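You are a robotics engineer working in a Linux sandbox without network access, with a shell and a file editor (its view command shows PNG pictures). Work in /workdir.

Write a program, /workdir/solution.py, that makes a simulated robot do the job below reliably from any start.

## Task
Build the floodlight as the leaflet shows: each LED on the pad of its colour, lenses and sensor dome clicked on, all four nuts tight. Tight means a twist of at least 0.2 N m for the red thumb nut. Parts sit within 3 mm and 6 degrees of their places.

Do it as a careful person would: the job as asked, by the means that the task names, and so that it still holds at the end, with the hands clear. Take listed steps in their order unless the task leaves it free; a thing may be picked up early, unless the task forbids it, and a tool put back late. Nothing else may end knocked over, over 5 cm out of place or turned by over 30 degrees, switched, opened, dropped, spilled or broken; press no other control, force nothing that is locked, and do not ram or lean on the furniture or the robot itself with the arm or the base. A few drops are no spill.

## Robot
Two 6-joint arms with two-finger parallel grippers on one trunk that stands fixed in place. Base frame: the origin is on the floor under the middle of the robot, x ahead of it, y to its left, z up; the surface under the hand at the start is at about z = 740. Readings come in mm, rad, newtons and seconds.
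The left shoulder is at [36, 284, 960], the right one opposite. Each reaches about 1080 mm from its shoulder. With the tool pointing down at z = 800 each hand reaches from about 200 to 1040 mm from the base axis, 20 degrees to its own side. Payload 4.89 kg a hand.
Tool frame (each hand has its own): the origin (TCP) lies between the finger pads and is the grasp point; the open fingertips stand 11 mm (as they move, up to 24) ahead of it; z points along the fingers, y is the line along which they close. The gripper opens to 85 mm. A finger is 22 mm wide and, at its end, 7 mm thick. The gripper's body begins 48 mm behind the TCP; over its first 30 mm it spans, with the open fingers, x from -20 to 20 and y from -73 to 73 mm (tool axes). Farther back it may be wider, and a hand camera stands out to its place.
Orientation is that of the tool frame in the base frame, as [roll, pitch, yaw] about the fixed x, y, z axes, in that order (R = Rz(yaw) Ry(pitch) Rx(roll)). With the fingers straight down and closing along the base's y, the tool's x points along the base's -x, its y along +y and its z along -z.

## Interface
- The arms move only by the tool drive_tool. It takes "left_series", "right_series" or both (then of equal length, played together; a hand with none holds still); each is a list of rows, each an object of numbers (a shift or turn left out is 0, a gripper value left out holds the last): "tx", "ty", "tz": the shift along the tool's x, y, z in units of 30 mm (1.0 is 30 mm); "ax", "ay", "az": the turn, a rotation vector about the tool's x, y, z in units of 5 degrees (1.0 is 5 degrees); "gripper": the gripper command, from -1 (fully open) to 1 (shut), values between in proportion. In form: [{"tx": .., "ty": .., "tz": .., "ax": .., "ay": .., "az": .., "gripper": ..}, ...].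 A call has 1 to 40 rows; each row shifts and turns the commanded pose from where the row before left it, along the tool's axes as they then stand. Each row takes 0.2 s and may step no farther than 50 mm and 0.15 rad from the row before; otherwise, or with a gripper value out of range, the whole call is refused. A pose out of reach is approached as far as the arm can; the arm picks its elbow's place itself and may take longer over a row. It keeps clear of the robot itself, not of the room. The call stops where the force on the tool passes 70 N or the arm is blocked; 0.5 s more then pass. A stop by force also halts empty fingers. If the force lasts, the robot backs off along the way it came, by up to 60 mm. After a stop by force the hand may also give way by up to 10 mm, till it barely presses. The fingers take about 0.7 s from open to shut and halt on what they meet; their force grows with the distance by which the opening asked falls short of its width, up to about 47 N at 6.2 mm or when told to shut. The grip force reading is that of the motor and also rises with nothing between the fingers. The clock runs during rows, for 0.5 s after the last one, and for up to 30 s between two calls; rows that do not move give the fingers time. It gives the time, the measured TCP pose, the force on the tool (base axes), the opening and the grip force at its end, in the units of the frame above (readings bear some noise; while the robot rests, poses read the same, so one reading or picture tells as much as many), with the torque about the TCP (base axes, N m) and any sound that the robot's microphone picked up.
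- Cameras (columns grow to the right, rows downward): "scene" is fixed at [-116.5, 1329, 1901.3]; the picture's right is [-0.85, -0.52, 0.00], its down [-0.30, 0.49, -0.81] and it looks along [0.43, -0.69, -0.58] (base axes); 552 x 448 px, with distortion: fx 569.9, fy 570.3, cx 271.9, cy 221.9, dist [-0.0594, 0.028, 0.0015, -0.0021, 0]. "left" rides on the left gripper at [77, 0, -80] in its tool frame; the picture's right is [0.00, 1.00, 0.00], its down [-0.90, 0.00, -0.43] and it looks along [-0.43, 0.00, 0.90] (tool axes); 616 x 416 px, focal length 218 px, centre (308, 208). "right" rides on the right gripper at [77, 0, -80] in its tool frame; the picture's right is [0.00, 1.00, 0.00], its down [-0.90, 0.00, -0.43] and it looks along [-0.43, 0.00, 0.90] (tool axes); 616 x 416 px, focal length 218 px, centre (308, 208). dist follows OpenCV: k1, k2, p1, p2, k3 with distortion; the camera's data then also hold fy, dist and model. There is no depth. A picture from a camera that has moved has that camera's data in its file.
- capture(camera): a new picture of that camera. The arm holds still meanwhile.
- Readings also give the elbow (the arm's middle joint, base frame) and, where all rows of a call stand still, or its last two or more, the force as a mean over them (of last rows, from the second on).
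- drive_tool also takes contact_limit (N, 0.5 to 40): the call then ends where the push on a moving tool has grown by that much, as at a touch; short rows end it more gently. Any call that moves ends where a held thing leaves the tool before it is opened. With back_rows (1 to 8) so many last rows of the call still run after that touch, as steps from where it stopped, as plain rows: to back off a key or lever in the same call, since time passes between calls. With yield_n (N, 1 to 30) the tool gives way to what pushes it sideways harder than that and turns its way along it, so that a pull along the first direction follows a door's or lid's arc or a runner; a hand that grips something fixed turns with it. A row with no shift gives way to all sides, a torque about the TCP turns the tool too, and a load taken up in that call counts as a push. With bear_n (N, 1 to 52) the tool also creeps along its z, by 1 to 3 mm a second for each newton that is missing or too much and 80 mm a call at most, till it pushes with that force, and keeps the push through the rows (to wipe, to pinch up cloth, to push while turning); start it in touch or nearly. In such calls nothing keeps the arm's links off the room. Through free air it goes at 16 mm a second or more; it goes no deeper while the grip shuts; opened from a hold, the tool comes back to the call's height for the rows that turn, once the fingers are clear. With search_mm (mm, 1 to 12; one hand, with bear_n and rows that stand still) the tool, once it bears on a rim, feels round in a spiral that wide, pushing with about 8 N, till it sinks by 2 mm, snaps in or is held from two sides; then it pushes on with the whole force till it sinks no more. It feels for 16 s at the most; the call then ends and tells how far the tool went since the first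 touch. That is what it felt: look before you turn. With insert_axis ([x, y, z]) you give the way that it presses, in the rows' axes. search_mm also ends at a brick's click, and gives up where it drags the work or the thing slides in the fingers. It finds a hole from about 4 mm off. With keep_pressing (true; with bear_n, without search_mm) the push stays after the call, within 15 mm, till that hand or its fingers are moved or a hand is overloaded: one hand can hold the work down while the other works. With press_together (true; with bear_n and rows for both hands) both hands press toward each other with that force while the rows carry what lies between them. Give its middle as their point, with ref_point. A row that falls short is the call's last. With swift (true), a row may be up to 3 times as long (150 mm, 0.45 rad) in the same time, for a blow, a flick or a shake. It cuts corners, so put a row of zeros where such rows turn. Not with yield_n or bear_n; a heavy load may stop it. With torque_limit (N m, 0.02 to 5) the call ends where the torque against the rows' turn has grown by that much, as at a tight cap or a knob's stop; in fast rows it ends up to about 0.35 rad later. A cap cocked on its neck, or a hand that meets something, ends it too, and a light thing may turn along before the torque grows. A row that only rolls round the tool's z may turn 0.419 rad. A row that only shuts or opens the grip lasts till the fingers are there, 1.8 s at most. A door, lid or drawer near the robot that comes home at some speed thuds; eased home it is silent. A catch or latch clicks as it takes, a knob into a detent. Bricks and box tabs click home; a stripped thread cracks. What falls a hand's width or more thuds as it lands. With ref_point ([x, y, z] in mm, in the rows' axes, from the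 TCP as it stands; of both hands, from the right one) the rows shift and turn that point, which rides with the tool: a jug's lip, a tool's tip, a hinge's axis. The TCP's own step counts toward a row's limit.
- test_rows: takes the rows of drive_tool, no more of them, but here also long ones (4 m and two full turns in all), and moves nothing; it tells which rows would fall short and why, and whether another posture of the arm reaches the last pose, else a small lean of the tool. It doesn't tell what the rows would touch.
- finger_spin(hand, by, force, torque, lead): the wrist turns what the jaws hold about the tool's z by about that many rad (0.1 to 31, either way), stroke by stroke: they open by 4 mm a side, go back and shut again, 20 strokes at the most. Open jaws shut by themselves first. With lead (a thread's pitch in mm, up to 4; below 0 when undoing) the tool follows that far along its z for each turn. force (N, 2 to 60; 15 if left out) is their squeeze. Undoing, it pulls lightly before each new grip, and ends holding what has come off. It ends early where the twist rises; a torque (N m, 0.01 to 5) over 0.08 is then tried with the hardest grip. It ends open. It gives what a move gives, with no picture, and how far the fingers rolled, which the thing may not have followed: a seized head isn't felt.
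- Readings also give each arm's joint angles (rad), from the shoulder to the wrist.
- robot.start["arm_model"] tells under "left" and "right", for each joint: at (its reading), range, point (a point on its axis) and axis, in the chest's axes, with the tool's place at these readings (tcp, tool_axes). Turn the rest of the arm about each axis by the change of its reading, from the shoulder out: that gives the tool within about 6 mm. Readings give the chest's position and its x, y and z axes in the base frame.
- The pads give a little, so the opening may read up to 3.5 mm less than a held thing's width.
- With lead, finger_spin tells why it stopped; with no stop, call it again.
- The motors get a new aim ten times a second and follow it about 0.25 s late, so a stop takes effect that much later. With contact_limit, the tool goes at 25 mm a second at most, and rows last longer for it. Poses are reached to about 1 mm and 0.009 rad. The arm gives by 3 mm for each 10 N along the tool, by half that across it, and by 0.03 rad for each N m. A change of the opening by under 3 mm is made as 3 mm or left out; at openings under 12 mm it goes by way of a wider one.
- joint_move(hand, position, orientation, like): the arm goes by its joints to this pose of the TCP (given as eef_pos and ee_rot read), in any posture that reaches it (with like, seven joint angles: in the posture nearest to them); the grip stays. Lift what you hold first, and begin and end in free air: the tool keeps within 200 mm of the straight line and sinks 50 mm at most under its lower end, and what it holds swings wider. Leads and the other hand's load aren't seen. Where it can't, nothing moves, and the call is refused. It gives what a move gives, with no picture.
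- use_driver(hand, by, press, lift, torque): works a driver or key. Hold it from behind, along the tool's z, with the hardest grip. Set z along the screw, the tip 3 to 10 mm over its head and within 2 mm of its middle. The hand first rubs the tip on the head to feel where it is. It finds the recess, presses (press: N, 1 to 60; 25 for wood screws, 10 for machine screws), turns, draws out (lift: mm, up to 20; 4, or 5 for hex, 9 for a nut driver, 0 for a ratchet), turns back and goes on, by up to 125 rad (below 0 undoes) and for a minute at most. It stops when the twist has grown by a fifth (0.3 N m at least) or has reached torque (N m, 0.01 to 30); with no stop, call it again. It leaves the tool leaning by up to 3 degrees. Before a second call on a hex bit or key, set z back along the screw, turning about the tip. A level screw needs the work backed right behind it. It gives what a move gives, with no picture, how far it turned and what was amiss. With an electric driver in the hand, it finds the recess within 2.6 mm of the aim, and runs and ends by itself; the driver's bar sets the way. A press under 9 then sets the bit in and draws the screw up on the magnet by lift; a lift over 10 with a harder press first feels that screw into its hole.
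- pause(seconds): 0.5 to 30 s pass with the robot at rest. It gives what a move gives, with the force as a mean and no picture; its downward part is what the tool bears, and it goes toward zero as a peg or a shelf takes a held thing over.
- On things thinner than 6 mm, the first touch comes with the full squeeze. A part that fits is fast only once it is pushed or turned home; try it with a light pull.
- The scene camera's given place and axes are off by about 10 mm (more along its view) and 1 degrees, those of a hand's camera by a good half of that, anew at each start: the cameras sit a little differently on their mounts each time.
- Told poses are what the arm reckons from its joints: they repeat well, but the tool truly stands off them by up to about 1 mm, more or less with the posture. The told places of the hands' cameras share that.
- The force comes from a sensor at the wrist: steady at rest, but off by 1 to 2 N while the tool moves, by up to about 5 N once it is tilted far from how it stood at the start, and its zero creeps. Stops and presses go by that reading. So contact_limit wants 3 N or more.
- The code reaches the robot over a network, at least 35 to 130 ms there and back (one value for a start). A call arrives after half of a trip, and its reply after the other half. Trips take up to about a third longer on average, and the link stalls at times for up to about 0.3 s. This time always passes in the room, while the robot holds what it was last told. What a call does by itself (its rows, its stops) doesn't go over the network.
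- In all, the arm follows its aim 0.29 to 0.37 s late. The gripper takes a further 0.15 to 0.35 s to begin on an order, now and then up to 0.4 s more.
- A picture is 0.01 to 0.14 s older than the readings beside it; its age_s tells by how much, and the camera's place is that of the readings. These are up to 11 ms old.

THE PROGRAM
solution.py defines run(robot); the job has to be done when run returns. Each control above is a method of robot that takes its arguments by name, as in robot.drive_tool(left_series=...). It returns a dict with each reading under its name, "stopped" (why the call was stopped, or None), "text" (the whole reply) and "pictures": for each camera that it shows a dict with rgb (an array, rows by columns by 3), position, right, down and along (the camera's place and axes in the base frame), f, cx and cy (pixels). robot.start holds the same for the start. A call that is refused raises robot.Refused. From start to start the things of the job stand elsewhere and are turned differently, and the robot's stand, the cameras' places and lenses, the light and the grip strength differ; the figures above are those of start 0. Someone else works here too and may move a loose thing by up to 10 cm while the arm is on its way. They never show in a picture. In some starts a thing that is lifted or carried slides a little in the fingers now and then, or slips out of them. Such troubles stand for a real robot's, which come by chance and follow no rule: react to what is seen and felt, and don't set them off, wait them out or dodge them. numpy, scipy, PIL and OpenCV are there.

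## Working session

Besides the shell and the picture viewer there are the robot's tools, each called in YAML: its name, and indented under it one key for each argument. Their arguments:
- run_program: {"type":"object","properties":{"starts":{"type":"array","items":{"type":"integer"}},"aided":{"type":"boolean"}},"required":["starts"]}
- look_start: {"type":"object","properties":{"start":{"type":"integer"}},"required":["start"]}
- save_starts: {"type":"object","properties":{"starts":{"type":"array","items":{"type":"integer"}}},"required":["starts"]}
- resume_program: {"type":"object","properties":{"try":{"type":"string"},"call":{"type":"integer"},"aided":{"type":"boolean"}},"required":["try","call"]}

Start 0 reads:
time_s: 0.0
left_eef_pos: [522.2, 203.7, 1017.2]
left_ee_rot: [-3.142, 0.0, -3.141]
left_force: [0.0, 0.0, 0.0]
left_ft_torque: [0.0, 0.0, 0.0]
left_grip_width: 85.1
left_grip_force: 0.1
left_joint angles: [0.171, 0.049, 0.0, 1.847, 1.895, 1.571, 0.171]
left_elbow: [79.0, 410.0, 1384.1]
right_eef_pos: [538.9, -256.8, 1031.6]
right_ee_rot: [-3.141, 0.0, 3.14]
right_force: [0.0, 0.0, 0.0]
right_ft_torque: [0.0, 0.0, 0.0]
right_grip_width: 85.1
right_grip_force: 0.2
right_joint angles: [0.061, 0.028, 0.0, 1.829, 1.859, 1.571, 0.061]
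right_elbow: [71.2, -411.8, 1385.1]
chest position: [-0.1, 0.2, 959.9]
chest axes: [[1.0, -0.0002, 0.0], [0.0002, 1.0, 0.0], [0.0, 0.0, 1.0]]
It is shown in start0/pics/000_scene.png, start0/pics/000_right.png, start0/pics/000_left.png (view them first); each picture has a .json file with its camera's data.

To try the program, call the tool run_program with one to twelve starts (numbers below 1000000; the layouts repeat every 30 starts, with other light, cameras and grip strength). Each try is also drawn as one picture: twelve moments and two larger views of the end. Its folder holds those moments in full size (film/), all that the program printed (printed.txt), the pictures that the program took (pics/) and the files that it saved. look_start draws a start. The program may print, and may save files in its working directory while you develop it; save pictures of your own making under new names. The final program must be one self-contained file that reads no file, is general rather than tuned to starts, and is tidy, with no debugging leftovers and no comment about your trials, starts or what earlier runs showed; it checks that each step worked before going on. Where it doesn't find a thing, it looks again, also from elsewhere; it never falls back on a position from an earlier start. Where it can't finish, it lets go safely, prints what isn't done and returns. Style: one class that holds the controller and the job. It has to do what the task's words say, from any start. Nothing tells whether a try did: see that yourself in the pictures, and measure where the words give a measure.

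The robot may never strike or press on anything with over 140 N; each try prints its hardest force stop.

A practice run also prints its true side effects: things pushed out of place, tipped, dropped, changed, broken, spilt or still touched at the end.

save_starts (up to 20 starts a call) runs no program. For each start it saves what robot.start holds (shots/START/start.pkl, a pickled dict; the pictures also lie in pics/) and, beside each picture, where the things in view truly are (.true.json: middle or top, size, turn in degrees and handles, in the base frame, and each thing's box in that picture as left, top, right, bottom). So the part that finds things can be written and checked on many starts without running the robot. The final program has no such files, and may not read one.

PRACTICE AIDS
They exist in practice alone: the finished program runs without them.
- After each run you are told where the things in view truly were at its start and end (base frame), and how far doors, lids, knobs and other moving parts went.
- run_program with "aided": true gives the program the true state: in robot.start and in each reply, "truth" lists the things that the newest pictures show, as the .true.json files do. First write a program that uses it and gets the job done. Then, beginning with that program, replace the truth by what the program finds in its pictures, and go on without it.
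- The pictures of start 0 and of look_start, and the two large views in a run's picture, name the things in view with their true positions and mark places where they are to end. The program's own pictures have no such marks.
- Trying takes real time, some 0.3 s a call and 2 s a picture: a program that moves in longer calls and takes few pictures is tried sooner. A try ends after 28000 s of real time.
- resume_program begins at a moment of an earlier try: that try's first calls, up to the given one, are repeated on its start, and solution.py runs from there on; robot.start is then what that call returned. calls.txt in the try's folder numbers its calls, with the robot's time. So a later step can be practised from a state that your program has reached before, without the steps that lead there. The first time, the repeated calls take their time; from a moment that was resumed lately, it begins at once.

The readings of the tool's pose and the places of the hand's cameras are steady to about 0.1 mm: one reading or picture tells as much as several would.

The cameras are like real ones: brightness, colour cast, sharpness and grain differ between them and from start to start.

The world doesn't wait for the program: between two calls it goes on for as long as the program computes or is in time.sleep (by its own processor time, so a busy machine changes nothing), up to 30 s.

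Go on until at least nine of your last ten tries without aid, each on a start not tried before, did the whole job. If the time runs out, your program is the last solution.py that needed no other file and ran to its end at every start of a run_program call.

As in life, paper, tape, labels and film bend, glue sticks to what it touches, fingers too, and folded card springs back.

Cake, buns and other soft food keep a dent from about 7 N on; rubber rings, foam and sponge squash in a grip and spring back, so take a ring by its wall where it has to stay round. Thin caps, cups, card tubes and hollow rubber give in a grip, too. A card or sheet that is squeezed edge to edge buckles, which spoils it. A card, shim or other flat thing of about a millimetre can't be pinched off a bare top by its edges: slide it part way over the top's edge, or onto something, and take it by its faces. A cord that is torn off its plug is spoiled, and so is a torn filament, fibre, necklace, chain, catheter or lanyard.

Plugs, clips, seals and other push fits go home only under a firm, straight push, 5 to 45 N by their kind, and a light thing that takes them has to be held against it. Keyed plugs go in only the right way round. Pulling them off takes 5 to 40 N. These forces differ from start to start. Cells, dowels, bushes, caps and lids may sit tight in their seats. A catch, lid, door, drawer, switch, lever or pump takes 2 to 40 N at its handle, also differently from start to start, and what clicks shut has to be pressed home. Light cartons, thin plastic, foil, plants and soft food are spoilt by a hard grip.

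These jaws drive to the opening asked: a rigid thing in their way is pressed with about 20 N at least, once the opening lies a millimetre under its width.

```bash
cd /workdir; ls -laR . | head -50; for f in start0/pics/*.json; do echo $f; cat $f; echo; done; nproc; free -g; python3 -c "import cv2, scipy, numpy; print(cv2.__version__, scipy.__version__, numpy.__version__)"
```

```text
.:
total 16
drwxr-xr-x  4 agent agent 4096 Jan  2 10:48 .
drwxr-xr-x 22 root  root  4096 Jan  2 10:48 ..
drwxr-xr-x  2 agent agent 4096 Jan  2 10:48 pics
drwxr-xr-x  3 agent agent 4096 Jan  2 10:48 start0

./pics:
total 8
drwxr-xr-x 2 agent agent 4096 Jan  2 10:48 .
drwxr-xr-x 4 agent agent 4096 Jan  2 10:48 ..

./start0:
total 12
drwxr-xr-x 3 agent agent 4096 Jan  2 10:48 .
drwxr-xr-x 4 agent agent 4096 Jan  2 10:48 ..
drwxr-xr-x 2 agent agent 4096 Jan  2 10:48 pics

./start0/pics:
total 1064
drwxr-xr-x 2 agent agent   4096 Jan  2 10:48 .
drwxr-xr-x 3 agent agent   4096 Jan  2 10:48 ..
-rw-r--r-- 1 agent agent    194 Jan  1  1970 000_left.json
-rw-r--r-- 1 agent agent 321449 Jan  1  1970 000_left.png
-rw-r--r-- 1 agent agent    195 Jan  1  1970 000_right.json
-rw-r--r-- 1 agent agent 365246 Jan  1  1970 000_right.png
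-rw-r--r-- 1 agent agent    277 Jan  1  1970 000_scene.json
-rw-r--r-- 1 agent agent 373699 Jan  1  1970 000_scene.png
start0/pics/000_left.json
{"position": [446.6, 205.3, 1097.1], "right": [-0.0007, 1.0, -0.0001], "down": [0.9024, 0.0007, 0.4309], "along": [0.4309, 0.0003, -0.9024], "f": 217.5, "cx": 308.0, "cy": 208.0, "age_s": 0.045}
start0/pics/000_right.json
{"position": [462.5, -257.2, 1112.5], "right": [-0.0001, 1.0, 0.0008], "down": [0.9026, -0.0003, 0.4304], "along": [0.4304, 0.0008, -0.9026], "f": 217.5, "cx": 308.0, "cy": 208.0, "age_s": 0.036}
start0/pics/000_scene.json
{"position": [-116.5, 1329.0, 1901.3], "right": [-0.8525, -0.5228, 0.0], "down": [-0.3033, 0.4946, -0.8145], "along": [0.4258, -0.6943, -0.5802], "f": 569.9, "cx": 271.9, "cy": 221.9, "fy": 570.3, "dist": [-0.0594, 0.028, 0.0015, -0.0021, 0], "model": "radial", "age_s": 0.032}
2
               total        used        free      shared  buff/cache   available
Mem:               3           0           3           0           0           3
Swap:              0           0           0
4.12.0 1.16.1 2.3.5
```

View /workdir/start0/pics/000_scene.png

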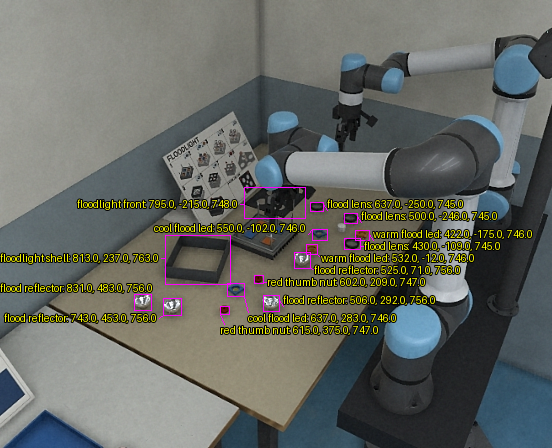

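View /workdir/start0/pics/000_right.png

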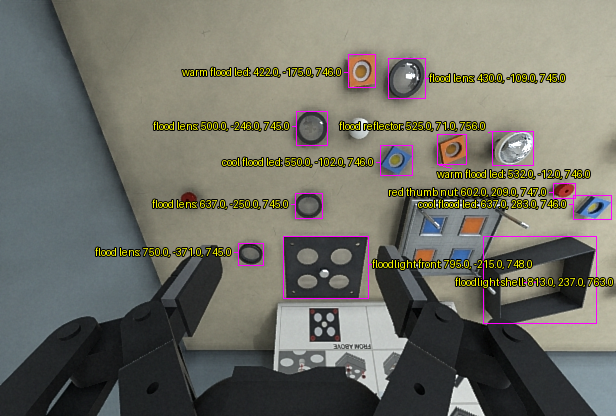

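View /workdir/start0/pics/000_left.png

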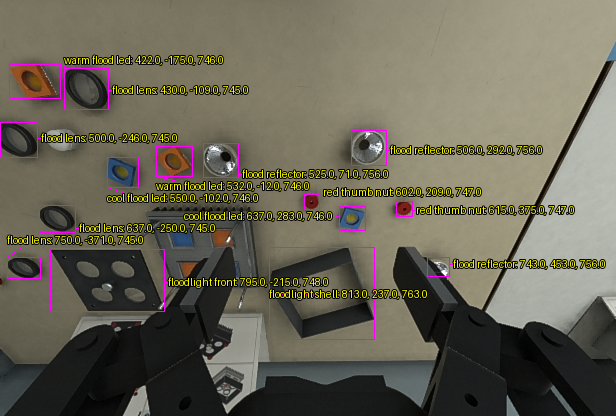

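save_starts:
  starts: [0,1,2,3,4,5,6,7,8,9,10,11,12,13,14,15,16,17,18,19]

```text
shots/0: start.pkl, pics/000_scene.true.json, pics/000_right.true.json, pics/000_left.true.json
shots/1: start.pkl, pics/000_scene.true.json, pics/000_right.true.json, pics/000_left.true.json
shots/2: start.pkl, pics/000_scene.true.json, pics/000_right.true.json, pics/000_left.true.json
shots/3: start.pkl, pics/000_scene.true.json, pics/000_right.true.json, pics/000_left.true.json
shots/4: start.pkl, pics/000_scene.true.json, pics/000_right.true.json, pics/000_left.true.json
shots/5: start.pkl, pics/000_scene.true.json, pics/000_right.true.json, pics/000_left.true.json
shots/6: start.pkl, pics/000_scene.true.json, pics/000_right.true.json, pics/000_left.true.json
shots/7: start.pkl, pics/000_scene.true.json, pics/000_right.true.json, pics/000_left.true.json
shots/8: start.pkl, pics/000_scene.true.json, pics/000_right.true.json, pics/000_left.true.json
shots/9: start.pkl, pics/000_scene.true.json, pics/000_right.true.json, pics/000_left.true.json
shots/10: start.pkl, pics/000_scene.true.json, pics/000_right.true.json, pics/000_left.true.json
shots/11: start.pkl, pics/000_scene.true.json, pics/000_right.true.json, pics/000_left.true.json
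shots/12: start.pkl, pics/000_scene.true.json, pics/000_right.true.json, pics/000_left.true.json
shots/13: start.pkl, pics/000_scene.true.json, pics/000_right.true.json, pics/000_left.true.json
shots/14: start.pkl, pics/000_scene.true.json, pics/000_right.true.json, pics/000_left.true.json
shots/15: start.pkl, pics/000_scene.true.json, pics/000_right.true.json, pics/000_left.true.json
shots/16: start.pkl, pics/000_scene.true.json, pics/000_right.true.json, pics/000_left.true.json
shots/17: start.pkl, pics/000_scene.true.json, pics/000_right.true.json, pics/000_left.true.json
shots/18: start.pkl, pics/000_scene.true.json, pics/000_right.true.json, pics/000_left.true.json
shots/19: start.pkl, pics/000_scene.true.json, pics/000_right.true.json, pics/000_left.true.json
```

save_starts:
  starts: [20,21,22,23,24,25,26,27,28,29]

```text
shots/20: start.pkl, pics/000_scene.true.json, pics/000_right.true.json, pics/000_left.true.json
shots/21: start.pkl, pics/000_scene.true.json, pics/000_right.true.json, pics/000_left.true.json
shots/22: start.pkl, pics/000_scene.true.json, pics/000_right.true.json, pics/000_left.true.json
shots/23: start.pkl, pics/000_scene.true.json, pics/000_right.true.json, pics/000_left.true.json
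shots/24: start.pkl, pics/000_scene.true.json, pics/000_right.true.json, pics/000_left.true.json
shots/25: start.pkl, pics/000_scene.true.json, pics/000_right.true.json, pics/000_left.true.json
shots/26: start.pkl, pics/000_scene.true.json, pics/000_right.true.json, pics/000_left.true.json
shots/27: start.pkl, pics/000_scene.true.json, pics/000_right.true.json, pics/000_left.true.json
shots/28: start.pkl, pics/000_scene.true.json, pics/000_right.true.json, pics/000_left.true.json
shots/29: start.pkl, pics/000_scene.true.json, pics/000_right.true.json, pics/000_left.true.json
```

```bash
cd /workdir; ls shots/0 shots/0/pics; cat shots/0/pics/000_scene.true.json; echo; cat shots/0/pics/000_right.true.json; echo; python3 -c "
import pickle
s=pickle.load(open('shots/0/start.pkl','rb'))
for k,v in s.items():
    if k=='pictures':
        for c,p in v.items(): print(c,{a:(b if a!='rgb' else b.shape) for a,b in p.items()})
    else: print(k,v)
"
```

```text
shots/0:
pics
start.pkl

shots/0/pics:
000_left.json
000_left.png
000_left.true.json
000_right.json
000_right.png
000_right.true.json
000_scene.json
000_scene.png
000_scene.true.json
{"time_s": 0.0, "things": [{"name": "warm flood led", "centre": [532.0, -12.0, 746.0], "size": [36.0, 36.0, 12.0], "yaw": 114.0, "tilt": 0, "foot_top_z": [740.0, 752.0], "box": [306, 244, 317, 254]}, {"name": "flood reflector", "centre": [831.0, 483.0, 756.0], "size": [50.0, 50.0, 32.0], "yaw": 98.0, "tilt": 0, "foot_top_z": [740.0, 772.0], "box": [134, 294, 151, 310]}, {"name": "cool flood led", "centre": [637.0, 283.0, 746.0], "size": [36.0, 36.0, 12.0], "yaw": -105.0, "tilt": 0, "foot_top_z": [740.0, 752.0], "box": [227, 283, 244, 296]}, {"name": "flood reflector", "centre": [743.0, 453.0, 756.0], "size": [50.0, 50.0, 32.0], "yaw": 120.0, "tilt":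 0, "foot_top_z": [740.0, 772.0], "box": [163, 298, 181, 315]}, {"name": "warm flood led", "centre": [422.0, -175.0, 746.0], "size": [36.0, 36.0, 12.0], "yaw": -83.0, "tilt": 0, "foot_top_z": [740.0, 752.0], "box": [355, 230, 369, 240]}, {"name": "flood reflector", "centre": [525.0, 71.0, 756.0], "size": [50.0, 50.0, 32.0], "yaw": -35.0, "tilt": 0, "foot_top_z": [740.0, 772.0], "box": [294, 252, 310, 268]}, {"name": "cool flood led", "centre": [550.0, -102.0, 746.0], "size": [36.0, 36.0, 12.0], "yaw": -117.0, "tilt": 0, "foot_top_z": [740.0, 752.0], "box": [312, 229, 327, 240]}, {"name": "flood reflector", "centre": [506.0, 292.0, 756.0], "size": [50.0, 50.0, 32.0], "yaw": 80.0, "tilt": 0, "foot_top_z": [740.0, 772.0], "box": [263, 295, 279, 311]}, {"name": "floodlight shell", "centre": [813.0, 237.0, 763.0], "size": [168.0, 168.0, 46.0], "yaw": -68.0, "tilt": 0, "foot_top_z": [740.0, 786.0], "box": [165, 235, 230, 284]}, {"name": "floodlight front", "centre": [795.0, -215.0, 748.0], "size": [172.0, 172.0, 17.0], "yaw": -90.0, "tilt": 0, "foot_top_z": [740.0, 757.0], "box": [244, 187, 305, 218]}, {"name": "flood lens", "centre": [637.0, -250.0, 745.0], "size": [50.0, 50.0, 11.0], "yaw": 28.0, "tilt": 0, "foot_top_z": [740.0, 751.0], "box": [310, 202, 323, 211]}, {"name": "red thumb nut", "centre": [615.0, 375.0, 747.0], "size": [26.0, 26.0, 14.0], "yaw": 108.0, "tilt": 0, "foot_top_z": [740.0, 754.0], "box": [220, 306, 229, 314]}, {"name": "flood lens", "centre": [430.0, -109.0, 745.0], "size": [50.0, 50.0, 11.0], "yaw": 87.0, "tilt": 0, "foot_top_z": [740.0, 751.0], "box": [344, 238, 360, 249]}, {"name": "red thumb nut", "centre": [602.0, 209.0, 747.0], "size": [26.0, 26.0, 14.0], "yaw": -15.0, "tilt": 0, "foot_top_z": [740.0, 754.0], "box": [254, 275, 263, 283]}, {"name":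 "flood lens", "centre": [750.0, -371.0, 745.0], "size": [50.0, 50.0, 11.0], "yaw": -92.0, "tilt": 0, "foot_top_z": [740.0, 751.0]}, {"name": "flood lens", "centre": [500.0, -246.0, 745.0], "size": [50.0, 50.0, 11.0], "yaw": -90.0, "tilt": 0, "foot_top_z": [740.0, 751.0], "box": [344, 213, 357, 223]}]}
{"time_s": 0.0, "things": [{"name": "warm flood led", "centre": [532.0, -12.0, 746.0], "size": [36.0, 36.0, 12.0], "yaw": 114.0, "tilt": 0, "foot_top_z": [740.0, 752.0], "box": [437, 134, 466, 164]}, {"name": "flood reflector", "centre": [831.0, 483.0, 756.0], "size": [50.0, 50.0, 32.0], "yaw": 98.0, "tilt": 0, "foot_top_z": [740.0, 772.0]}, {"name": "cool flood led", "centre": [637.0, 283.0, 746.0], "size": [36.0, 36.0, 12.0], "yaw": -105.0, "tilt": 0, "foot_top_z": [740.0, 752.0], "box": [573, 195, 611, 219]}, {"name": "flood reflector", "centre": [743.0, 453.0, 756.0], "size": [50.0, 50.0, 32.0], "yaw": 120.0, "tilt": 0, "foot_top_z": [740.0, 772.0]}, {"name": "warm flood led", "centre": [422.0, -175.0, 746.0], "size": [36.0, 36.0, 12.0], "yaw": -83.0, "tilt": 0, "foot_top_z": [740.0, 752.0], "box": [348, 54, 375, 87]}, {"name": "flood reflector", "centre": [525.0, 71.0, 756.0], "size": [50.0, 50.0, 32.0], "yaw": -35.0, "tilt": 0, "foot_top_z": [740.0, 772.0], "box": [492, 131, 533, 165]}, {"name": "cool flood led", "centre": [550.0, -102.0, 746.0], "size": [36.0, 36.0, 12.0], "yaw": -117.0, "tilt": 0, "foot_top_z": [740.0, 752.0], "box": [380, 145, 412, 175]}, {"name": "flood reflector", "centre": [506.0, 292.0, 756.0], "size": [50.0, 50.0, 32.0], "yaw": 80.0, "tilt": 0, "foot_top_z": [740.0, 772.0]}, {"name": "floodlight shell", "centre": [813.0, 237.0, 763.0], "size": [168.0, 168.0, 46.0], "yaw": -68.0, "tilt": 0, "foot_top_z": [740.0, 786.0], "box": [483, 236, 596,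 323]}, {"name": "floodlight front", "centre": [795.0, -215.0, 748.0], "size": [172.0, 172.0, 17.0], "yaw": -90.0, "tilt": 0, "foot_top_z": [740.0, 757.0], "box": [283, 236, 368, 298]}, {"name": "flood lens", "centre": [637.0, -250.0, 745.0], "size": [50.0, 50.0, 11.0], "yaw": 28.0, "tilt": 0, "foot_top_z": [740.0, 751.0], "box": [295, 193, 322, 218]}, {"name": "red thumb nut", "centre": [615.0, 375.0, 747.0], "size": [26.0, 26.0, 14.0], "yaw": 108.0, "tilt": 0, "foot_top_z": [740.0, 754.0]}, {"name": "flood lens", "centre": [430.0, -109.0, 745.0], "size": [50.0, 50.0, 11.0], "yaw": 87.0, "tilt": 0, "foot_top_z": [740.0, 751.0], "box": [388, 58, 425, 98]}, {"name": "red thumb nut", "centre": [602.0, 209.0, 747.0], "size": [26.0, 26.0, 14.0], "yaw": -15.0, "tilt": 0, "foot_top_z": [740.0, 754.0], "box": [553, 183, 575, 198]}, {"name": "flood lens", "centre": [750.0, -371.0, 745.0], "size": [50.0, 50.0, 11.0], "yaw": -92.0, "tilt": 0, "foot_top_z": [740.0, 751.0], "box": [238, 243, 263, 265]}, {"name": "flood lens", "centre": [500.0, -246.0, 745.0], "size": [50.0, 50.0, 11.0], "yaw": -90.0, "tilt": 0, "foot_top_z": [740.0, 751.0], "box": [296, 111, 327, 145]}]}
stopped None
text time_s: 0.0
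left_eef_pos: [522.2, 203.7, 1017.2]
left_ee_rot: [-3.142, 0.0, -3.141]
left_force: [0.0, 0.0, 0.0]
left_ft_torque: [0.0, 0.0, 0.0]
left_grip_width: 85.1
left_grip_force: 0.1
left_joint angles: [0.171, 0.049, 0.0, 1.847, 1.895, 1.571, 0.171]
left_elbow: [79.0, 410.0, 1384.1]
right_eef_pos: [538.9, -256.8, 1031.6]
right_ee_rot: [-3.141, 0.0, 3.14]
right_force: [0.0, 0.0, 0.0]
right_ft_torque: [0.0, 0.0, 0.0]
right_grip_width: 85.1
right_grip_force: 0.2
right_joint angles: [0.061, 0.028, 0.0, 1.829, 1.859, 1.571, 0.061]
right_elbow: [71.2, -411.8, 1385.1]
chest position: [-0.1, 0.2, 959.9]
chest axes: [[1.0, -0.0002, 0.0], [0.0002, 1.0, 0.0], [0.0, 0.0, 1.0]]
time_s 0.0
left_eef_pos [522.2, 203.7, 1017.2]
left_ee_rot [-3.142, 0.0, -3.141]
left_force [0.0, 0.0, 0.0]
left_ft_torque [0.0, 0.0, 0.0]
left_grip_width 85.1
left_grip_force 0.1
left_joint angles [0.171, 0.049, 0.0, 1.847, 1.895, 1.571, 0.171]
left_elbow [79.0, 410.0, 1384.1]
right_eef_pos [538.9, -256.8, 1031.6]
right_ee_rot [-3.141, 0.0, 3.14]
right_force [0.0, 0.0, 0.0]
right_ft_torque [0.0, 0.0, 0.0]
right_grip_width 85.1
right_grip_force 0.2
right_joint angles [0.061, 0.028, 0.0, 1.829, 1.859, 1.571, 0.061]
right_elbow [71.2, -411.8, 1385.1]
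chest position [-0.1, 0.2, 959.9]
chest axes [[1.0, -0.0002, 0.0], [0.0002, 1.0, 0.0], [0.0, 0.0, 1.0]]
scene {'position': array([-116.5, 1329. , 1901.3]), 'right': array([-0.8525, -0.5228,  0.    ]), 'down': array([-0.3033,  0.4946, -0.8145]), 'along': array([ 0.4258, -0.6943, -0.5802]), 'f': 569.9, 'cx': 271.9, 'cy': 221.9, 'fy': 570.3, 'dist': array([-0.0594,  0.028 ,  0.0015, -0.0021,  0.    ]), 'model': 'radial', 'age_s': 0.032, 'rgb': (448, 552, 3)}
right {'position': array([ 462.5, -257.2, 1112.5]), 'right': array([-1.e-04,  1.e+00,  8.e-04]), 'down': array([ 9.026e-01, -3.000e-04,  4.304e-01]), 'along': array([ 4.304e-01,  8.000e-04, -9.026e-01]), 'f': 217.5, 'cx': 308.0, 'cy': 208.0, 'age_s': 0.036, 'rgb': (416, 616, 3)}
left {'position': array([ 446.6,  205.3, 1097.1]), 'right': array([-7.e-04,  1.e+00, -1.e-04]), 'down': array([9.024e-01, 7.000e-04, 4.309e-01]), 'along': array([ 4.309e-01,  3.000e-04, -9.024e-01]), 'f': 217.5, 'cx': 308.0, 'cy': 208.0, 'age_s': 0.045, 'rgb': (416, 616, 3)}
arm_model {'left': {'at': [0.17139, 0.04904, 0.0, 1.84673, 1.89613, 1.5701, 0.17139], 'range': [[-2.96706, 2.96706], [-1.65806, 1.95477], [0.0, 0.0], [0.03491, 2.86234], [-1.15192, 4.76475], [-2.96706, 2.96706], [-3.05433, 3.05433]], 'point': [[60.0, 420.0, 0.0], [36.5, 284.0, 0.0], [36.5, 284.0, 0.0], [79.3, 409.6, 424.5], [445.4, 346.2, 299.4], [423.7, 221.0, 299.4], [522.3, 203.9, 199.4]], 'axis': [[0.0, 0.0, -1.0], [0.1706, 0.9853, 0.0], [0.0, 0.0, 0.0], [0.1706, 0.9853, 0.0], [-0.1706, -0.9853, 0.0], [0.9853, -0.1706, 0.0004], [-0.0003, 0.0007, 1.0]], 'slides': [False, False, False, False, False, False, False], 'tcp': [522.3, 203.8, 57.4], 'tool_axes': [[-1.0, 0.0, -0.0003], [0.0, 1.0, -0.0007], [0.0003, -0.0007, -1.0]]}, 'right': {'at': [0.06056, 0.02827, 0.0, 1.8298,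 1.85808, 1.57045, 0.06126], 'range': [[-2.96706, 2.96706], [-1.65806, 1.95477], [0.0, 0.0], [0.03491, 2.86234], [-1.15192, 4.76475], [-2.96706, 2.96706], [-3.05433, 3.05433]], 'point': [[60.0, -420.0, 0.0], [51.7, -282.3, 0.0], [51.7, -282.3, 0.0], [71.6, -412.3, 424.8], [446.8, -389.6, 313.8], [439.1, -262.8, 313.8], [538.9, -256.7, 213.8]], 'axis': [[0.0, 0.0, 1.0], [-0.0605, 0.9982, 0.0], [0.0, 0.0, 0.0], [-0.0605, 0.9982, 0.0], [0.0605, -0.9982, 0.0], [-0.9982, -0.0605, -0.0001], [0.0, 0.0004, -1.0]], 'slides': [False, False, False, False, False, False, False], 'tcp': [539.0, -256.6, 71.7], 'tool_axes': [[-1.0, 0.0007, 0.0], [0.0007, 1.0, 0.0004], [0.0, 0.0004, -1.0]]}}
```

```bash
cd /workdir; cat > /tmp/mont.py <<'E'
import cv2, numpy as np, sys
def mont(files, cols, out, scale=1.0):
    ims=[cv2.imread(f) if isinstance(f,str) else f for f in files]
    ims=[cv2.resize(i,None,fx=scale,fy=scale,interpolation=cv2.INTER_CUBIC if scale>1 else cv2.INTER_AREA) for i in ims]
    h=max(i.shape[0] for i in ims); w=max(i.shape[1] for i in ims)
    rows=(len(ims)+cols-1)//cols
    M=np.zeros((rows*h,cols*w,3),np.uint8)
    for k,i in enumerate(ims):
        r,c=divmod(k,cols); M[r*h:r*h+i.shape[0],c*w:c*w+i.shape[1]]=i
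    cv2.imwrite(out,M)
E
mkdir -p dev; cp /tmp/mont.py dev/; cd dev; python3 -c "
from mont import *
mont(['../shots/%d/pics/000_%s.png'%(s,c) for s in range(0,4) for c in ('scene','right','left')],3,'m.png')
im=cv2.imread('../shots/0/pics/000_scene.png')[100:330,120:390]
cv2.imwrite('m2.png',cv2.resize(im,None,fx=5,fy=5,interpolation=cv2.INTER_CUBIC))
"
python3 - <<'E'
import json,collections
for s in range(30):
    t=json.load(open(f'/workdir/shots/{s}/pics/000_scene.true.json'))['things']
    print(s,dict(collections.Counter(x['name'] for x in t)))
E
```

```text
0 {'warm flood led': 2, 'flood reflector': 4, 'cool flood led': 2, 'floodlight shell': 1, 'floodlight front': 1, 'flood lens': 4, 'red thumb nut': 2}
1 {'warm flood led': 2, 'flood reflector': 4, 'cool flood led': 2, 'floodlight shell': 1, 'floodlight front': 1, 'flood lens': 3, 'red thumb nut': 3}
2 {'warm flood led': 2, 'flood reflector': 4, 'cool flood led': 2, 'floodlight shell': 1, 'floodlight front': 1, 'flood lens': 3, 'red thumb nut': 3}
3 {'warm flood led': 2, 'flood reflector': 4, 'cool flood led': 2, 'floodlight shell': 1, 'floodlight front': 1, 'flood lens': 3, 'red thumb nut': 3}
4 {'warm flood led': 2, 'flood reflector': 4, 'cool flood led': 2, 'floodlight shell': 1, 'floodlight front': 1, 'flood lens': 3, 'red thumb nut': 3}
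5 {'warm flood led': 2, 'flood reflector': 4, 'cool flood led': 2, 'floodlight shell': 1, 'floodlight front': 1, 'flood lens': 3, 'red thumb nut': 3}
6 {'warm flood led': 2, 'flood reflector': 4, 'cool flood led': 2, 'floodlight shell': 1, 'floodlight front': 1, 'flood lens': 3, 'red thumb nut': 3}
7 {'warm flood led': 2, 'flood reflector': 4, 'cool flood led': 2, 'floodlight shell': 1, 'floodlight front': 1, 'flood lens': 3, 'red thumb nut': 3}
8 {'warm flood led': 2, 'flood reflector': 4, 'cool flood led': 2, 'floodlight shell': 1, 'floodlight front': 1, 'flood lens': 3, 'red thumb nut': 3}
9 {'warm flood led': 2, 'flood reflector': 4, 'cool flood led': 2, 'floodlight shell': 1, 'floodlight front': 1, 'flood lens': 3, 'red thumb nut': 3}
10 {'warm flood led': 2, 'flood reflector': 4, 'cool flood led': 2, 'floodlight shell': 1, 'floodlight front': 1, 'flood lens': 3, 'red thumb nut': 3}
11 {'warm flood led': 2, 'flood reflector': 4, 'cool flood led': 2, 'floodlight shell': 1, 'floodlight front': 1, 'flood lens': 3, 'red thumb nut': 3}
12 {'warm flood led': 2, 'flood reflector': 4, 'cool flood led': 2, 'floodlight shell': 1, 'floodlight front': 1, 'flood lens': 3, 'red thumb nut': 3}
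13 {'warm flood led': 2, 'flood reflector': 4, 'cool flood led': 2, 'floodlight shell': 1, 'floodlight front': 1, 'flood lens': 3, 'red thumb nut': 3}
14 {'warm flood led': 2, 'flood reflector': 4, 'cool flood led': 2, 'floodlight shell': 1, 'floodlight front': 1, 'flood lens': 3, 'red thumb nut': 3}
15 {'warm flood led': 2, 'flood reflector': 4, 'cool flood led': 2, 'floodlight shell': 1, 'floodlight front': 1, 'flood lens': 3, 'red thumb nut': 3}
16 {'warm flood led': 2, 'flood reflector': 4, 'cool flood led': 2, 'floodlight shell': 1, 'floodlight front': 1, 'flood lens': 3, 'red thumb nut': 3}
17 {'warm flood led': 2, 'flood reflector': 4, 'cool flood led': 2, 'floodlight shell': 1, 'floodlight front': 1, 'flood lens': 3, 'red thumb nut': 3}
18 {'warm flood led': 2, 'flood reflector': 4, 'cool flood led': 2, 'floodlight shell': 1, 'floodlight front': 1, 'flood lens': 3, 'red thumb nut': 3}
19 {'warm flood led': 2, 'flood reflector': 4, 'cool flood led': 2, 'floodlight shell': 1, 'floodlight front': 1, 'flood lens': 3, 'red thumb nut': 3}
20 {'warm flood led': 2, 'flood reflector': 4, 'cool flood led': 2, 'floodlight shell': 1, 'floodlight front': 1, 'flood lens': 3, 'red thumb nut': 3}
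21 {'warm flood led': 2, 'flood reflector': 4, 'cool flood led': 2, 'floodlight shell': 1, 'floodlight front': 1, 'flood lens': 3, 'red thumb nut': 3}
22 {'warm flood led': 2, 'flood reflector': 4, 'cool flood led': 2, 'floodlight shell': 1, 'floodlight front': 1, 'flood lens': 3, 'red thumb nut': 3}
23 {'warm flood led': 2, 'flood reflector': 4, 'cool flood led': 2, 'floodlight shell': 1, 'floodlight front': 1, 'flood lens': 3, 'red thumb nut': 3}
24 {'warm flood led': 2, 'flood reflector': 4, 'cool flood led': 2, 'floodlight shell': 1, 'floodlight front': 1, 'flood lens': 3, 'red thumb nut': 3}
25 {'warm flood led': 2, 'flood reflector': 4, 'cool flood led': 2, 'floodlight shell': 1, 'floodlight front': 1, 'flood lens': 3, 'red thumb nut': 3}
26 {'warm flood led': 2, 'flood reflector': 4, 'cool flood led': 2, 'floodlight shell': 1, 'floodlight front': 1, 'flood lens': 3, 'red thumb nut': 3}
27 {'warm flood led': 2, 'flood reflector': 4, 'cool flood led': 2, 'floodlight shell': 1, 'floodlight front': 1, 'flood lens': 3, 'red thumb nut': 3}
28 {'warm flood led': 2, 'flood reflector': 4, 'cool flood led': 2, 'floodlight shell': 1, 'floodlight front': 1, 'flood lens': 3, 'red thumb nut': 3}
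29 {'warm flood led': 2, 'flood reflector': 4, 'cool flood led': 2, 'floodlight shell': 1, 'floodlight front': 1, 'flood lens': 3, 'red thumb nut': 3}
```

View /workdir/dev/m.png

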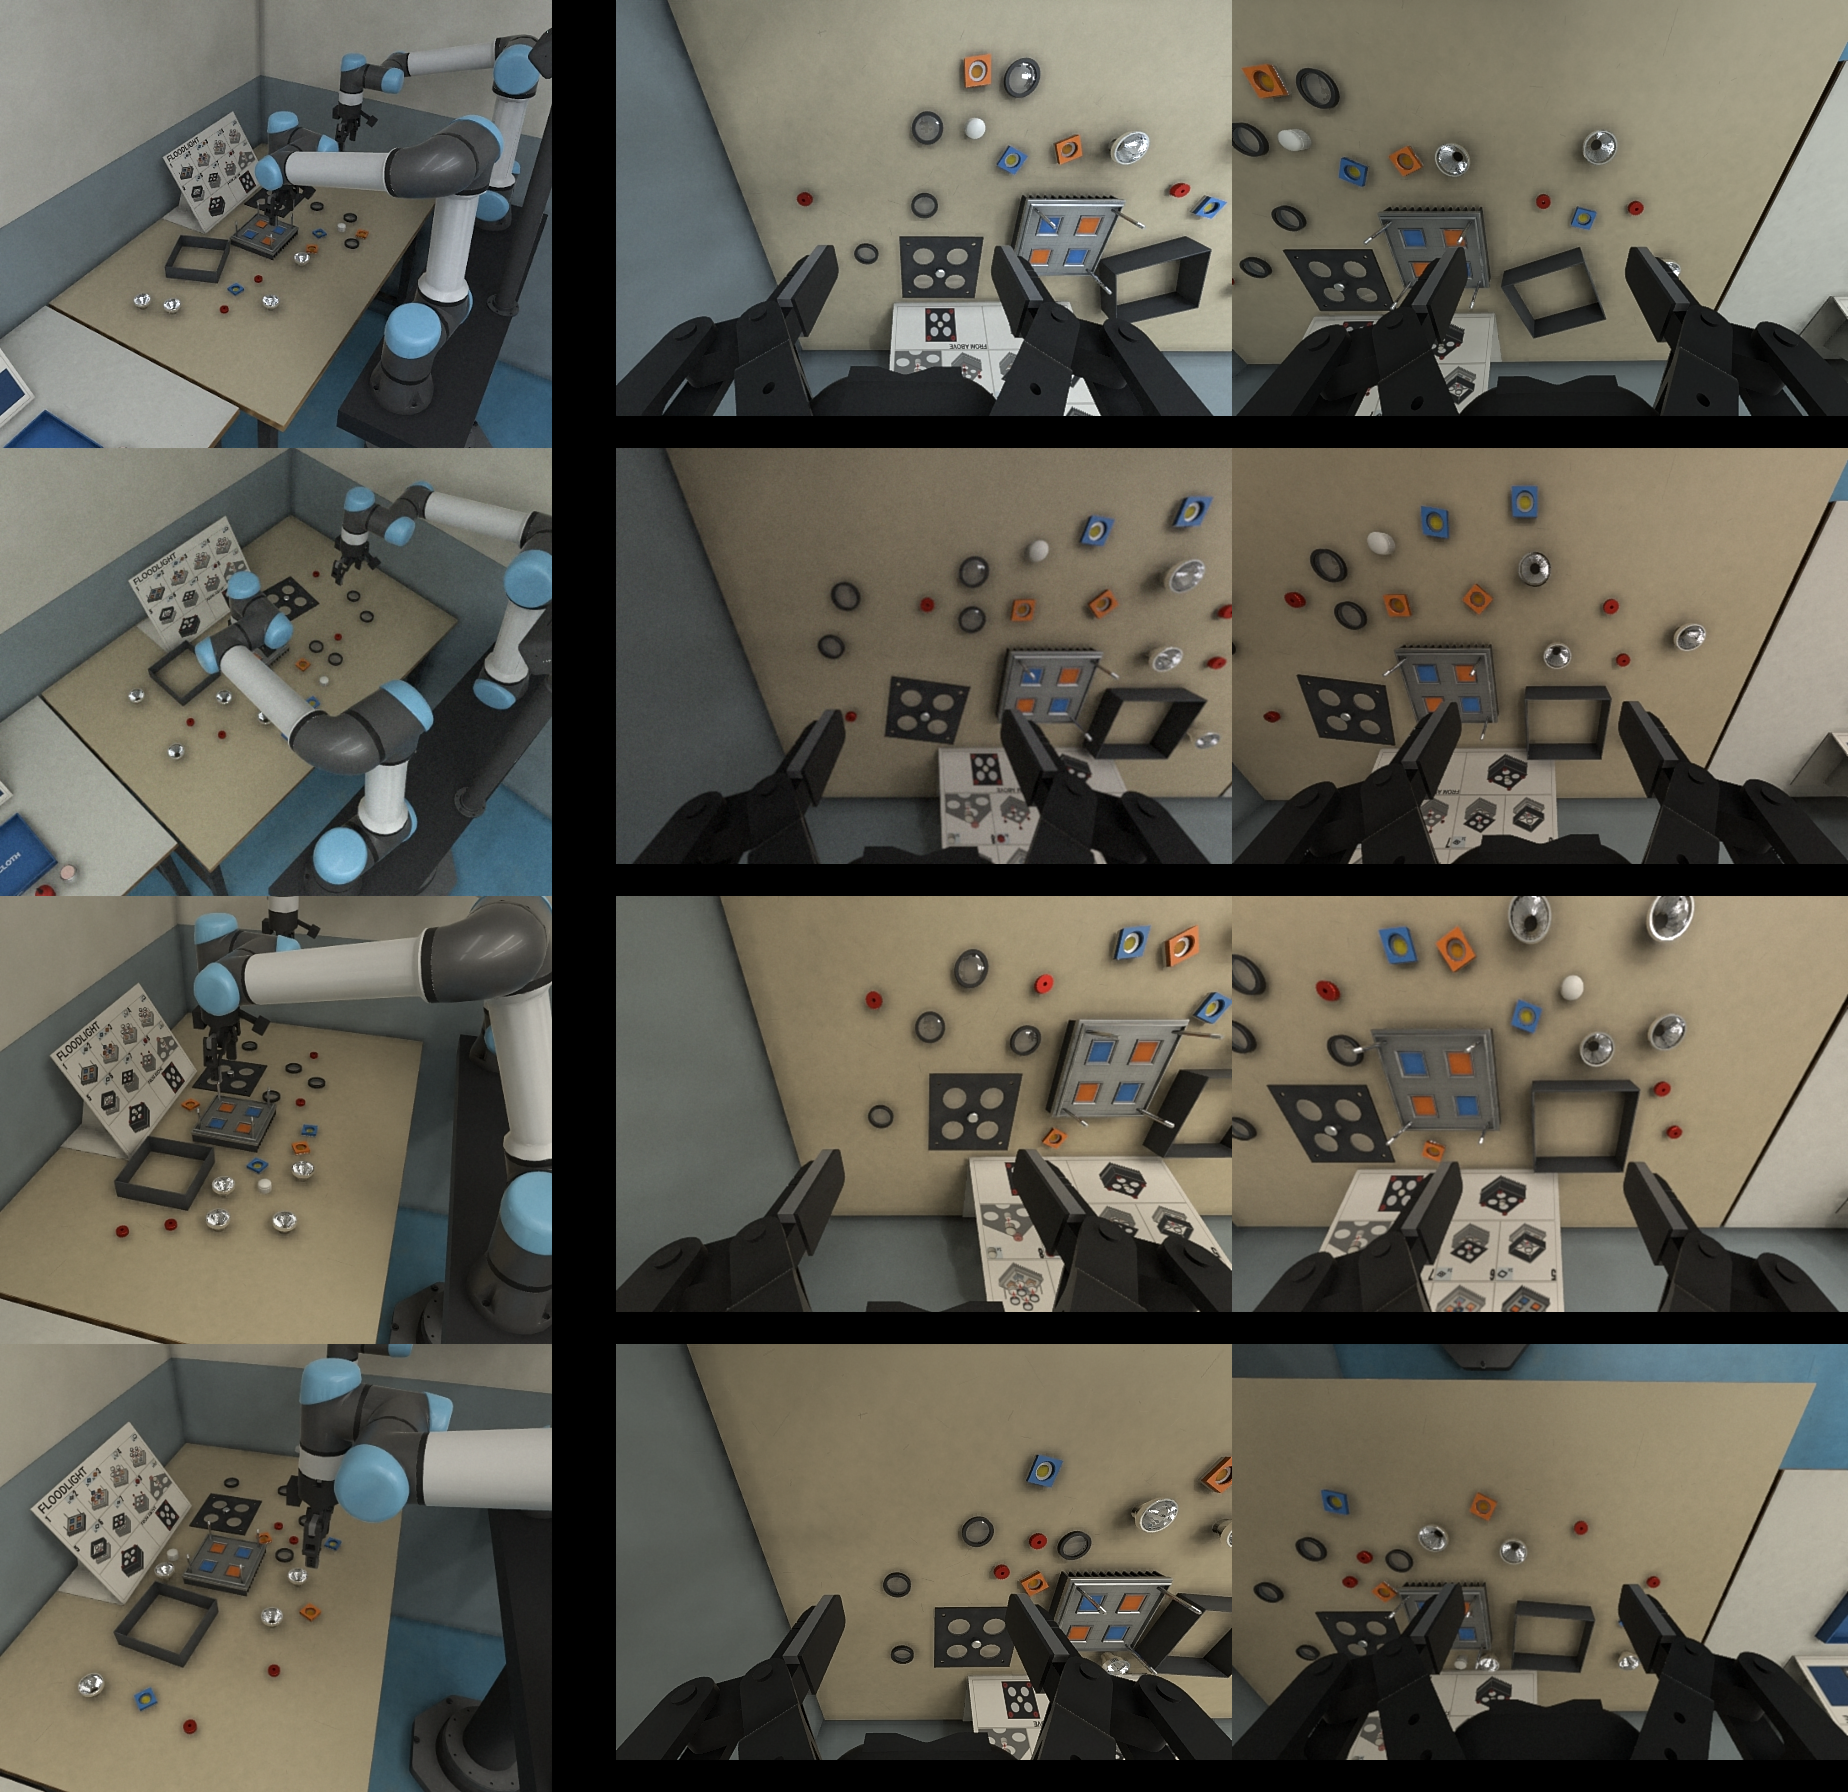

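View /workdir/dev/m2.png

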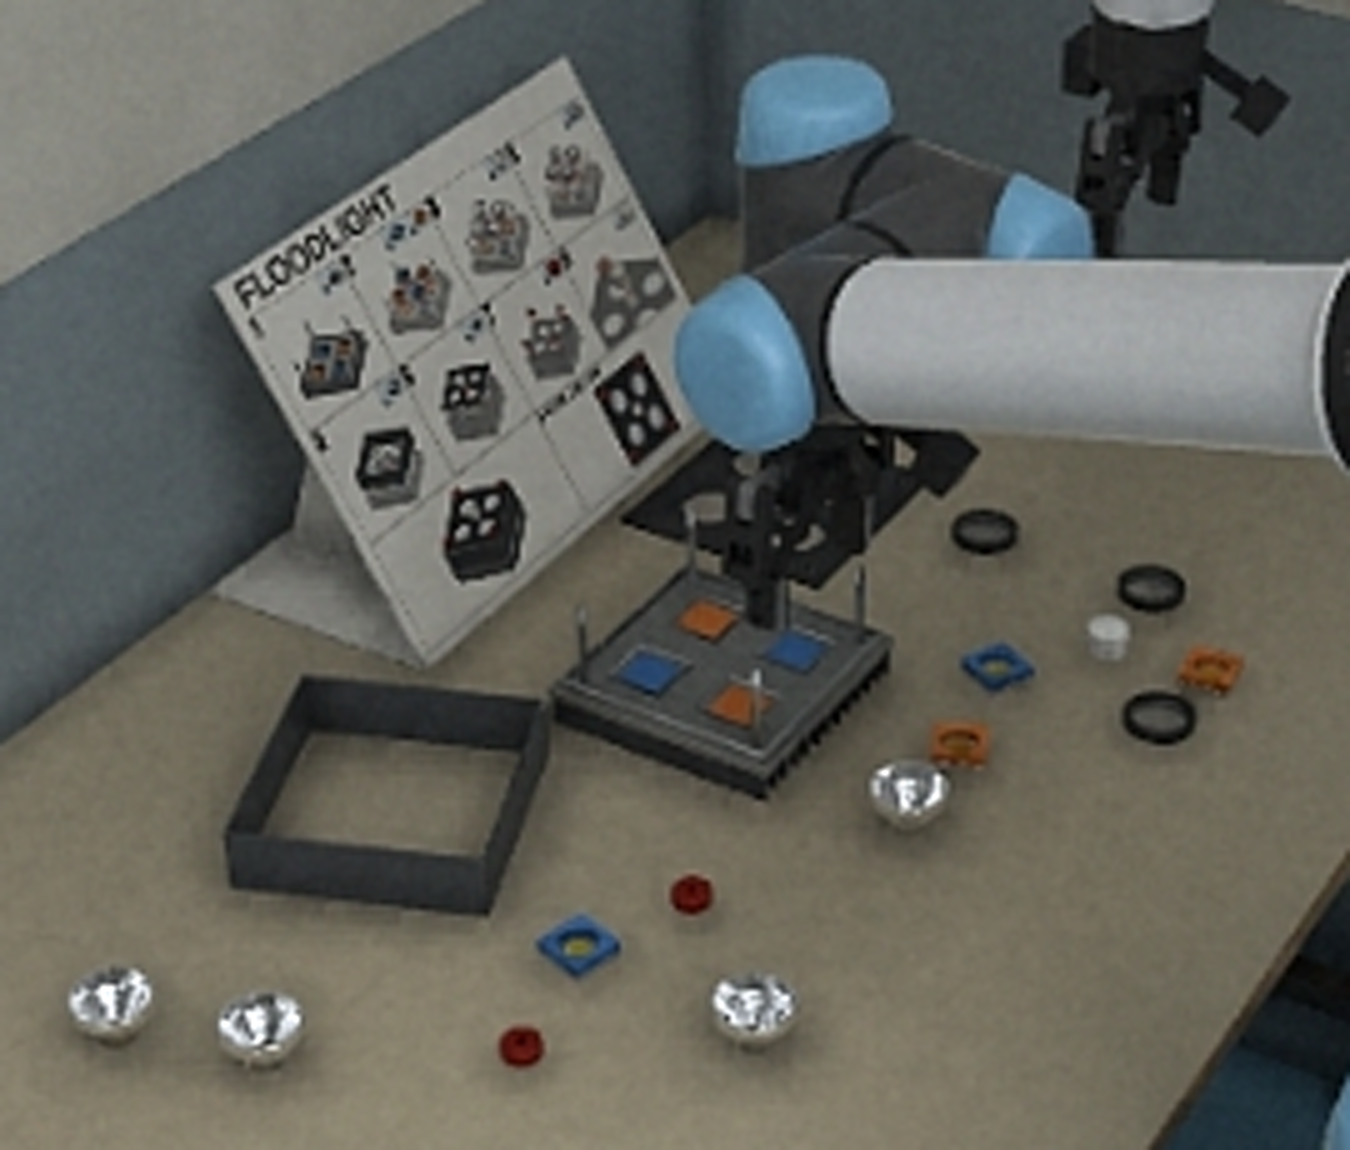

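```bash
cd /workdir; cat > dev/lib0.py <<'E'
import numpy as np, pickle
from scipy.spatial.transform import Rotation as Rot

def down(yaw=0.0, pitch=0.0):
    """tool pointing down, yaw about base z; pitch>0 swings the fingers forward"""
    R0=np.diag([-1.,1.,-1.])
    return Rot.from_euler('z',yaw).as_matrix()@Rot.from_euler('y',-pitch).as_matrix()@R0
class X:
    def __init__(s,robot):
        s.r=robot; s.last=robot.start; s.n=0; s.log=[]
    def pose(s,h):
        return np.array(s.last[h+'_eef_pos'],float), Rot.from_euler('xyz',s.last[h+'_ee_rot']).as_matrix()
    def rows(s,h,p1,R1,step=45,rstep=0.14,g=None):
        p,R=s.pose(h)
        if R1 is None: R1=R
        p1=np.array(p1,float)
        rv=Rot.from_matrix(R.T@R1).as_rotvec()
        n=int(max(1,np.ceil(np.linalg.norm(p1-p)/step),np.ceil(np.linalg.norm(rv)/rstep)))
        rows=[]
        for k in range(n):
            Rk=R@Rot.from_rotvec(rv*k/n).as_matrix()
            t=Rk.T@(p1-p)/n/30; a=np.degrees(rv/n)/5
            row=dict(tx=t[0],ty=t[1],tz=t[2],ax=a[0],ay=a[1],az=a[2])
            row={k:float(v) for k,v in row.items()}
            if g is not None: row['gripper']=g
            rows.append(row)
        return rows
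    def drive(s,h,rows,**kw):
        s.last=s.r.drive_tool(**{h+'_series':rows},**kw)
        return s.last
    def move(s,h,p,R=None,g=None,step=45,**kw):
        rows=s.rows(h,p,R,g=g,step=step)
        while rows:
            r=s.drive(h,rows[:40],**kw); rows=rows[40:]
        q,Q=s.pose(h)
        print('move',h,np.round(p,1),'->',q,'err',np.round(q-p,1),'F',r[h+'_force'],r['stopped'],'t',r['time_s'],list(r.get('pictures',{})))
        return r
    def grip(s,h,w):
        r=s.drive(h,[dict(gripper=float(1-2*w/85))])
        print('grip',h,w,r[h+'_grip_width'],r[h+'_grip_force'])
        return r
    def cap(s,c,tag=''):
        r=s.r.capture(camera=c)
        s.log.append((tag,c,r))
        print('cap',len(s.log)-1,tag,c)
        return r
    def save(s):
        pickle.dump(s.log,open('log.pkl','wb'))
E
cat dev/lib0.py > solution.py; cat >> solution.py <<'E'
def run(robot):
    x=X(robot)
    print(robot.start.get('truth'))
    x.move('left',[450,400,1050],down())
    r=x.cap('scene'); print(r['text']); print(r.keys()); print(r.get('truth'))
    for y in (-150,-60,30):
        r=x.move('right',[800,y,1010],down(0,0.5)); x.cap('right','leaf')
    print(r['text'])
    x.move('right',[680,-200,900],down(0)); x.cap('right','a')
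    x.move('right',[700,0,950],down(0)); x.cap('right','base')
    x.move('right',[520,-130,830],down(0)); x.cap('right','parts')
    x.move('right',[520,40,830],down(0)); x.cap('right','parts')
    x.save()
E
```

```text
(no output)
```

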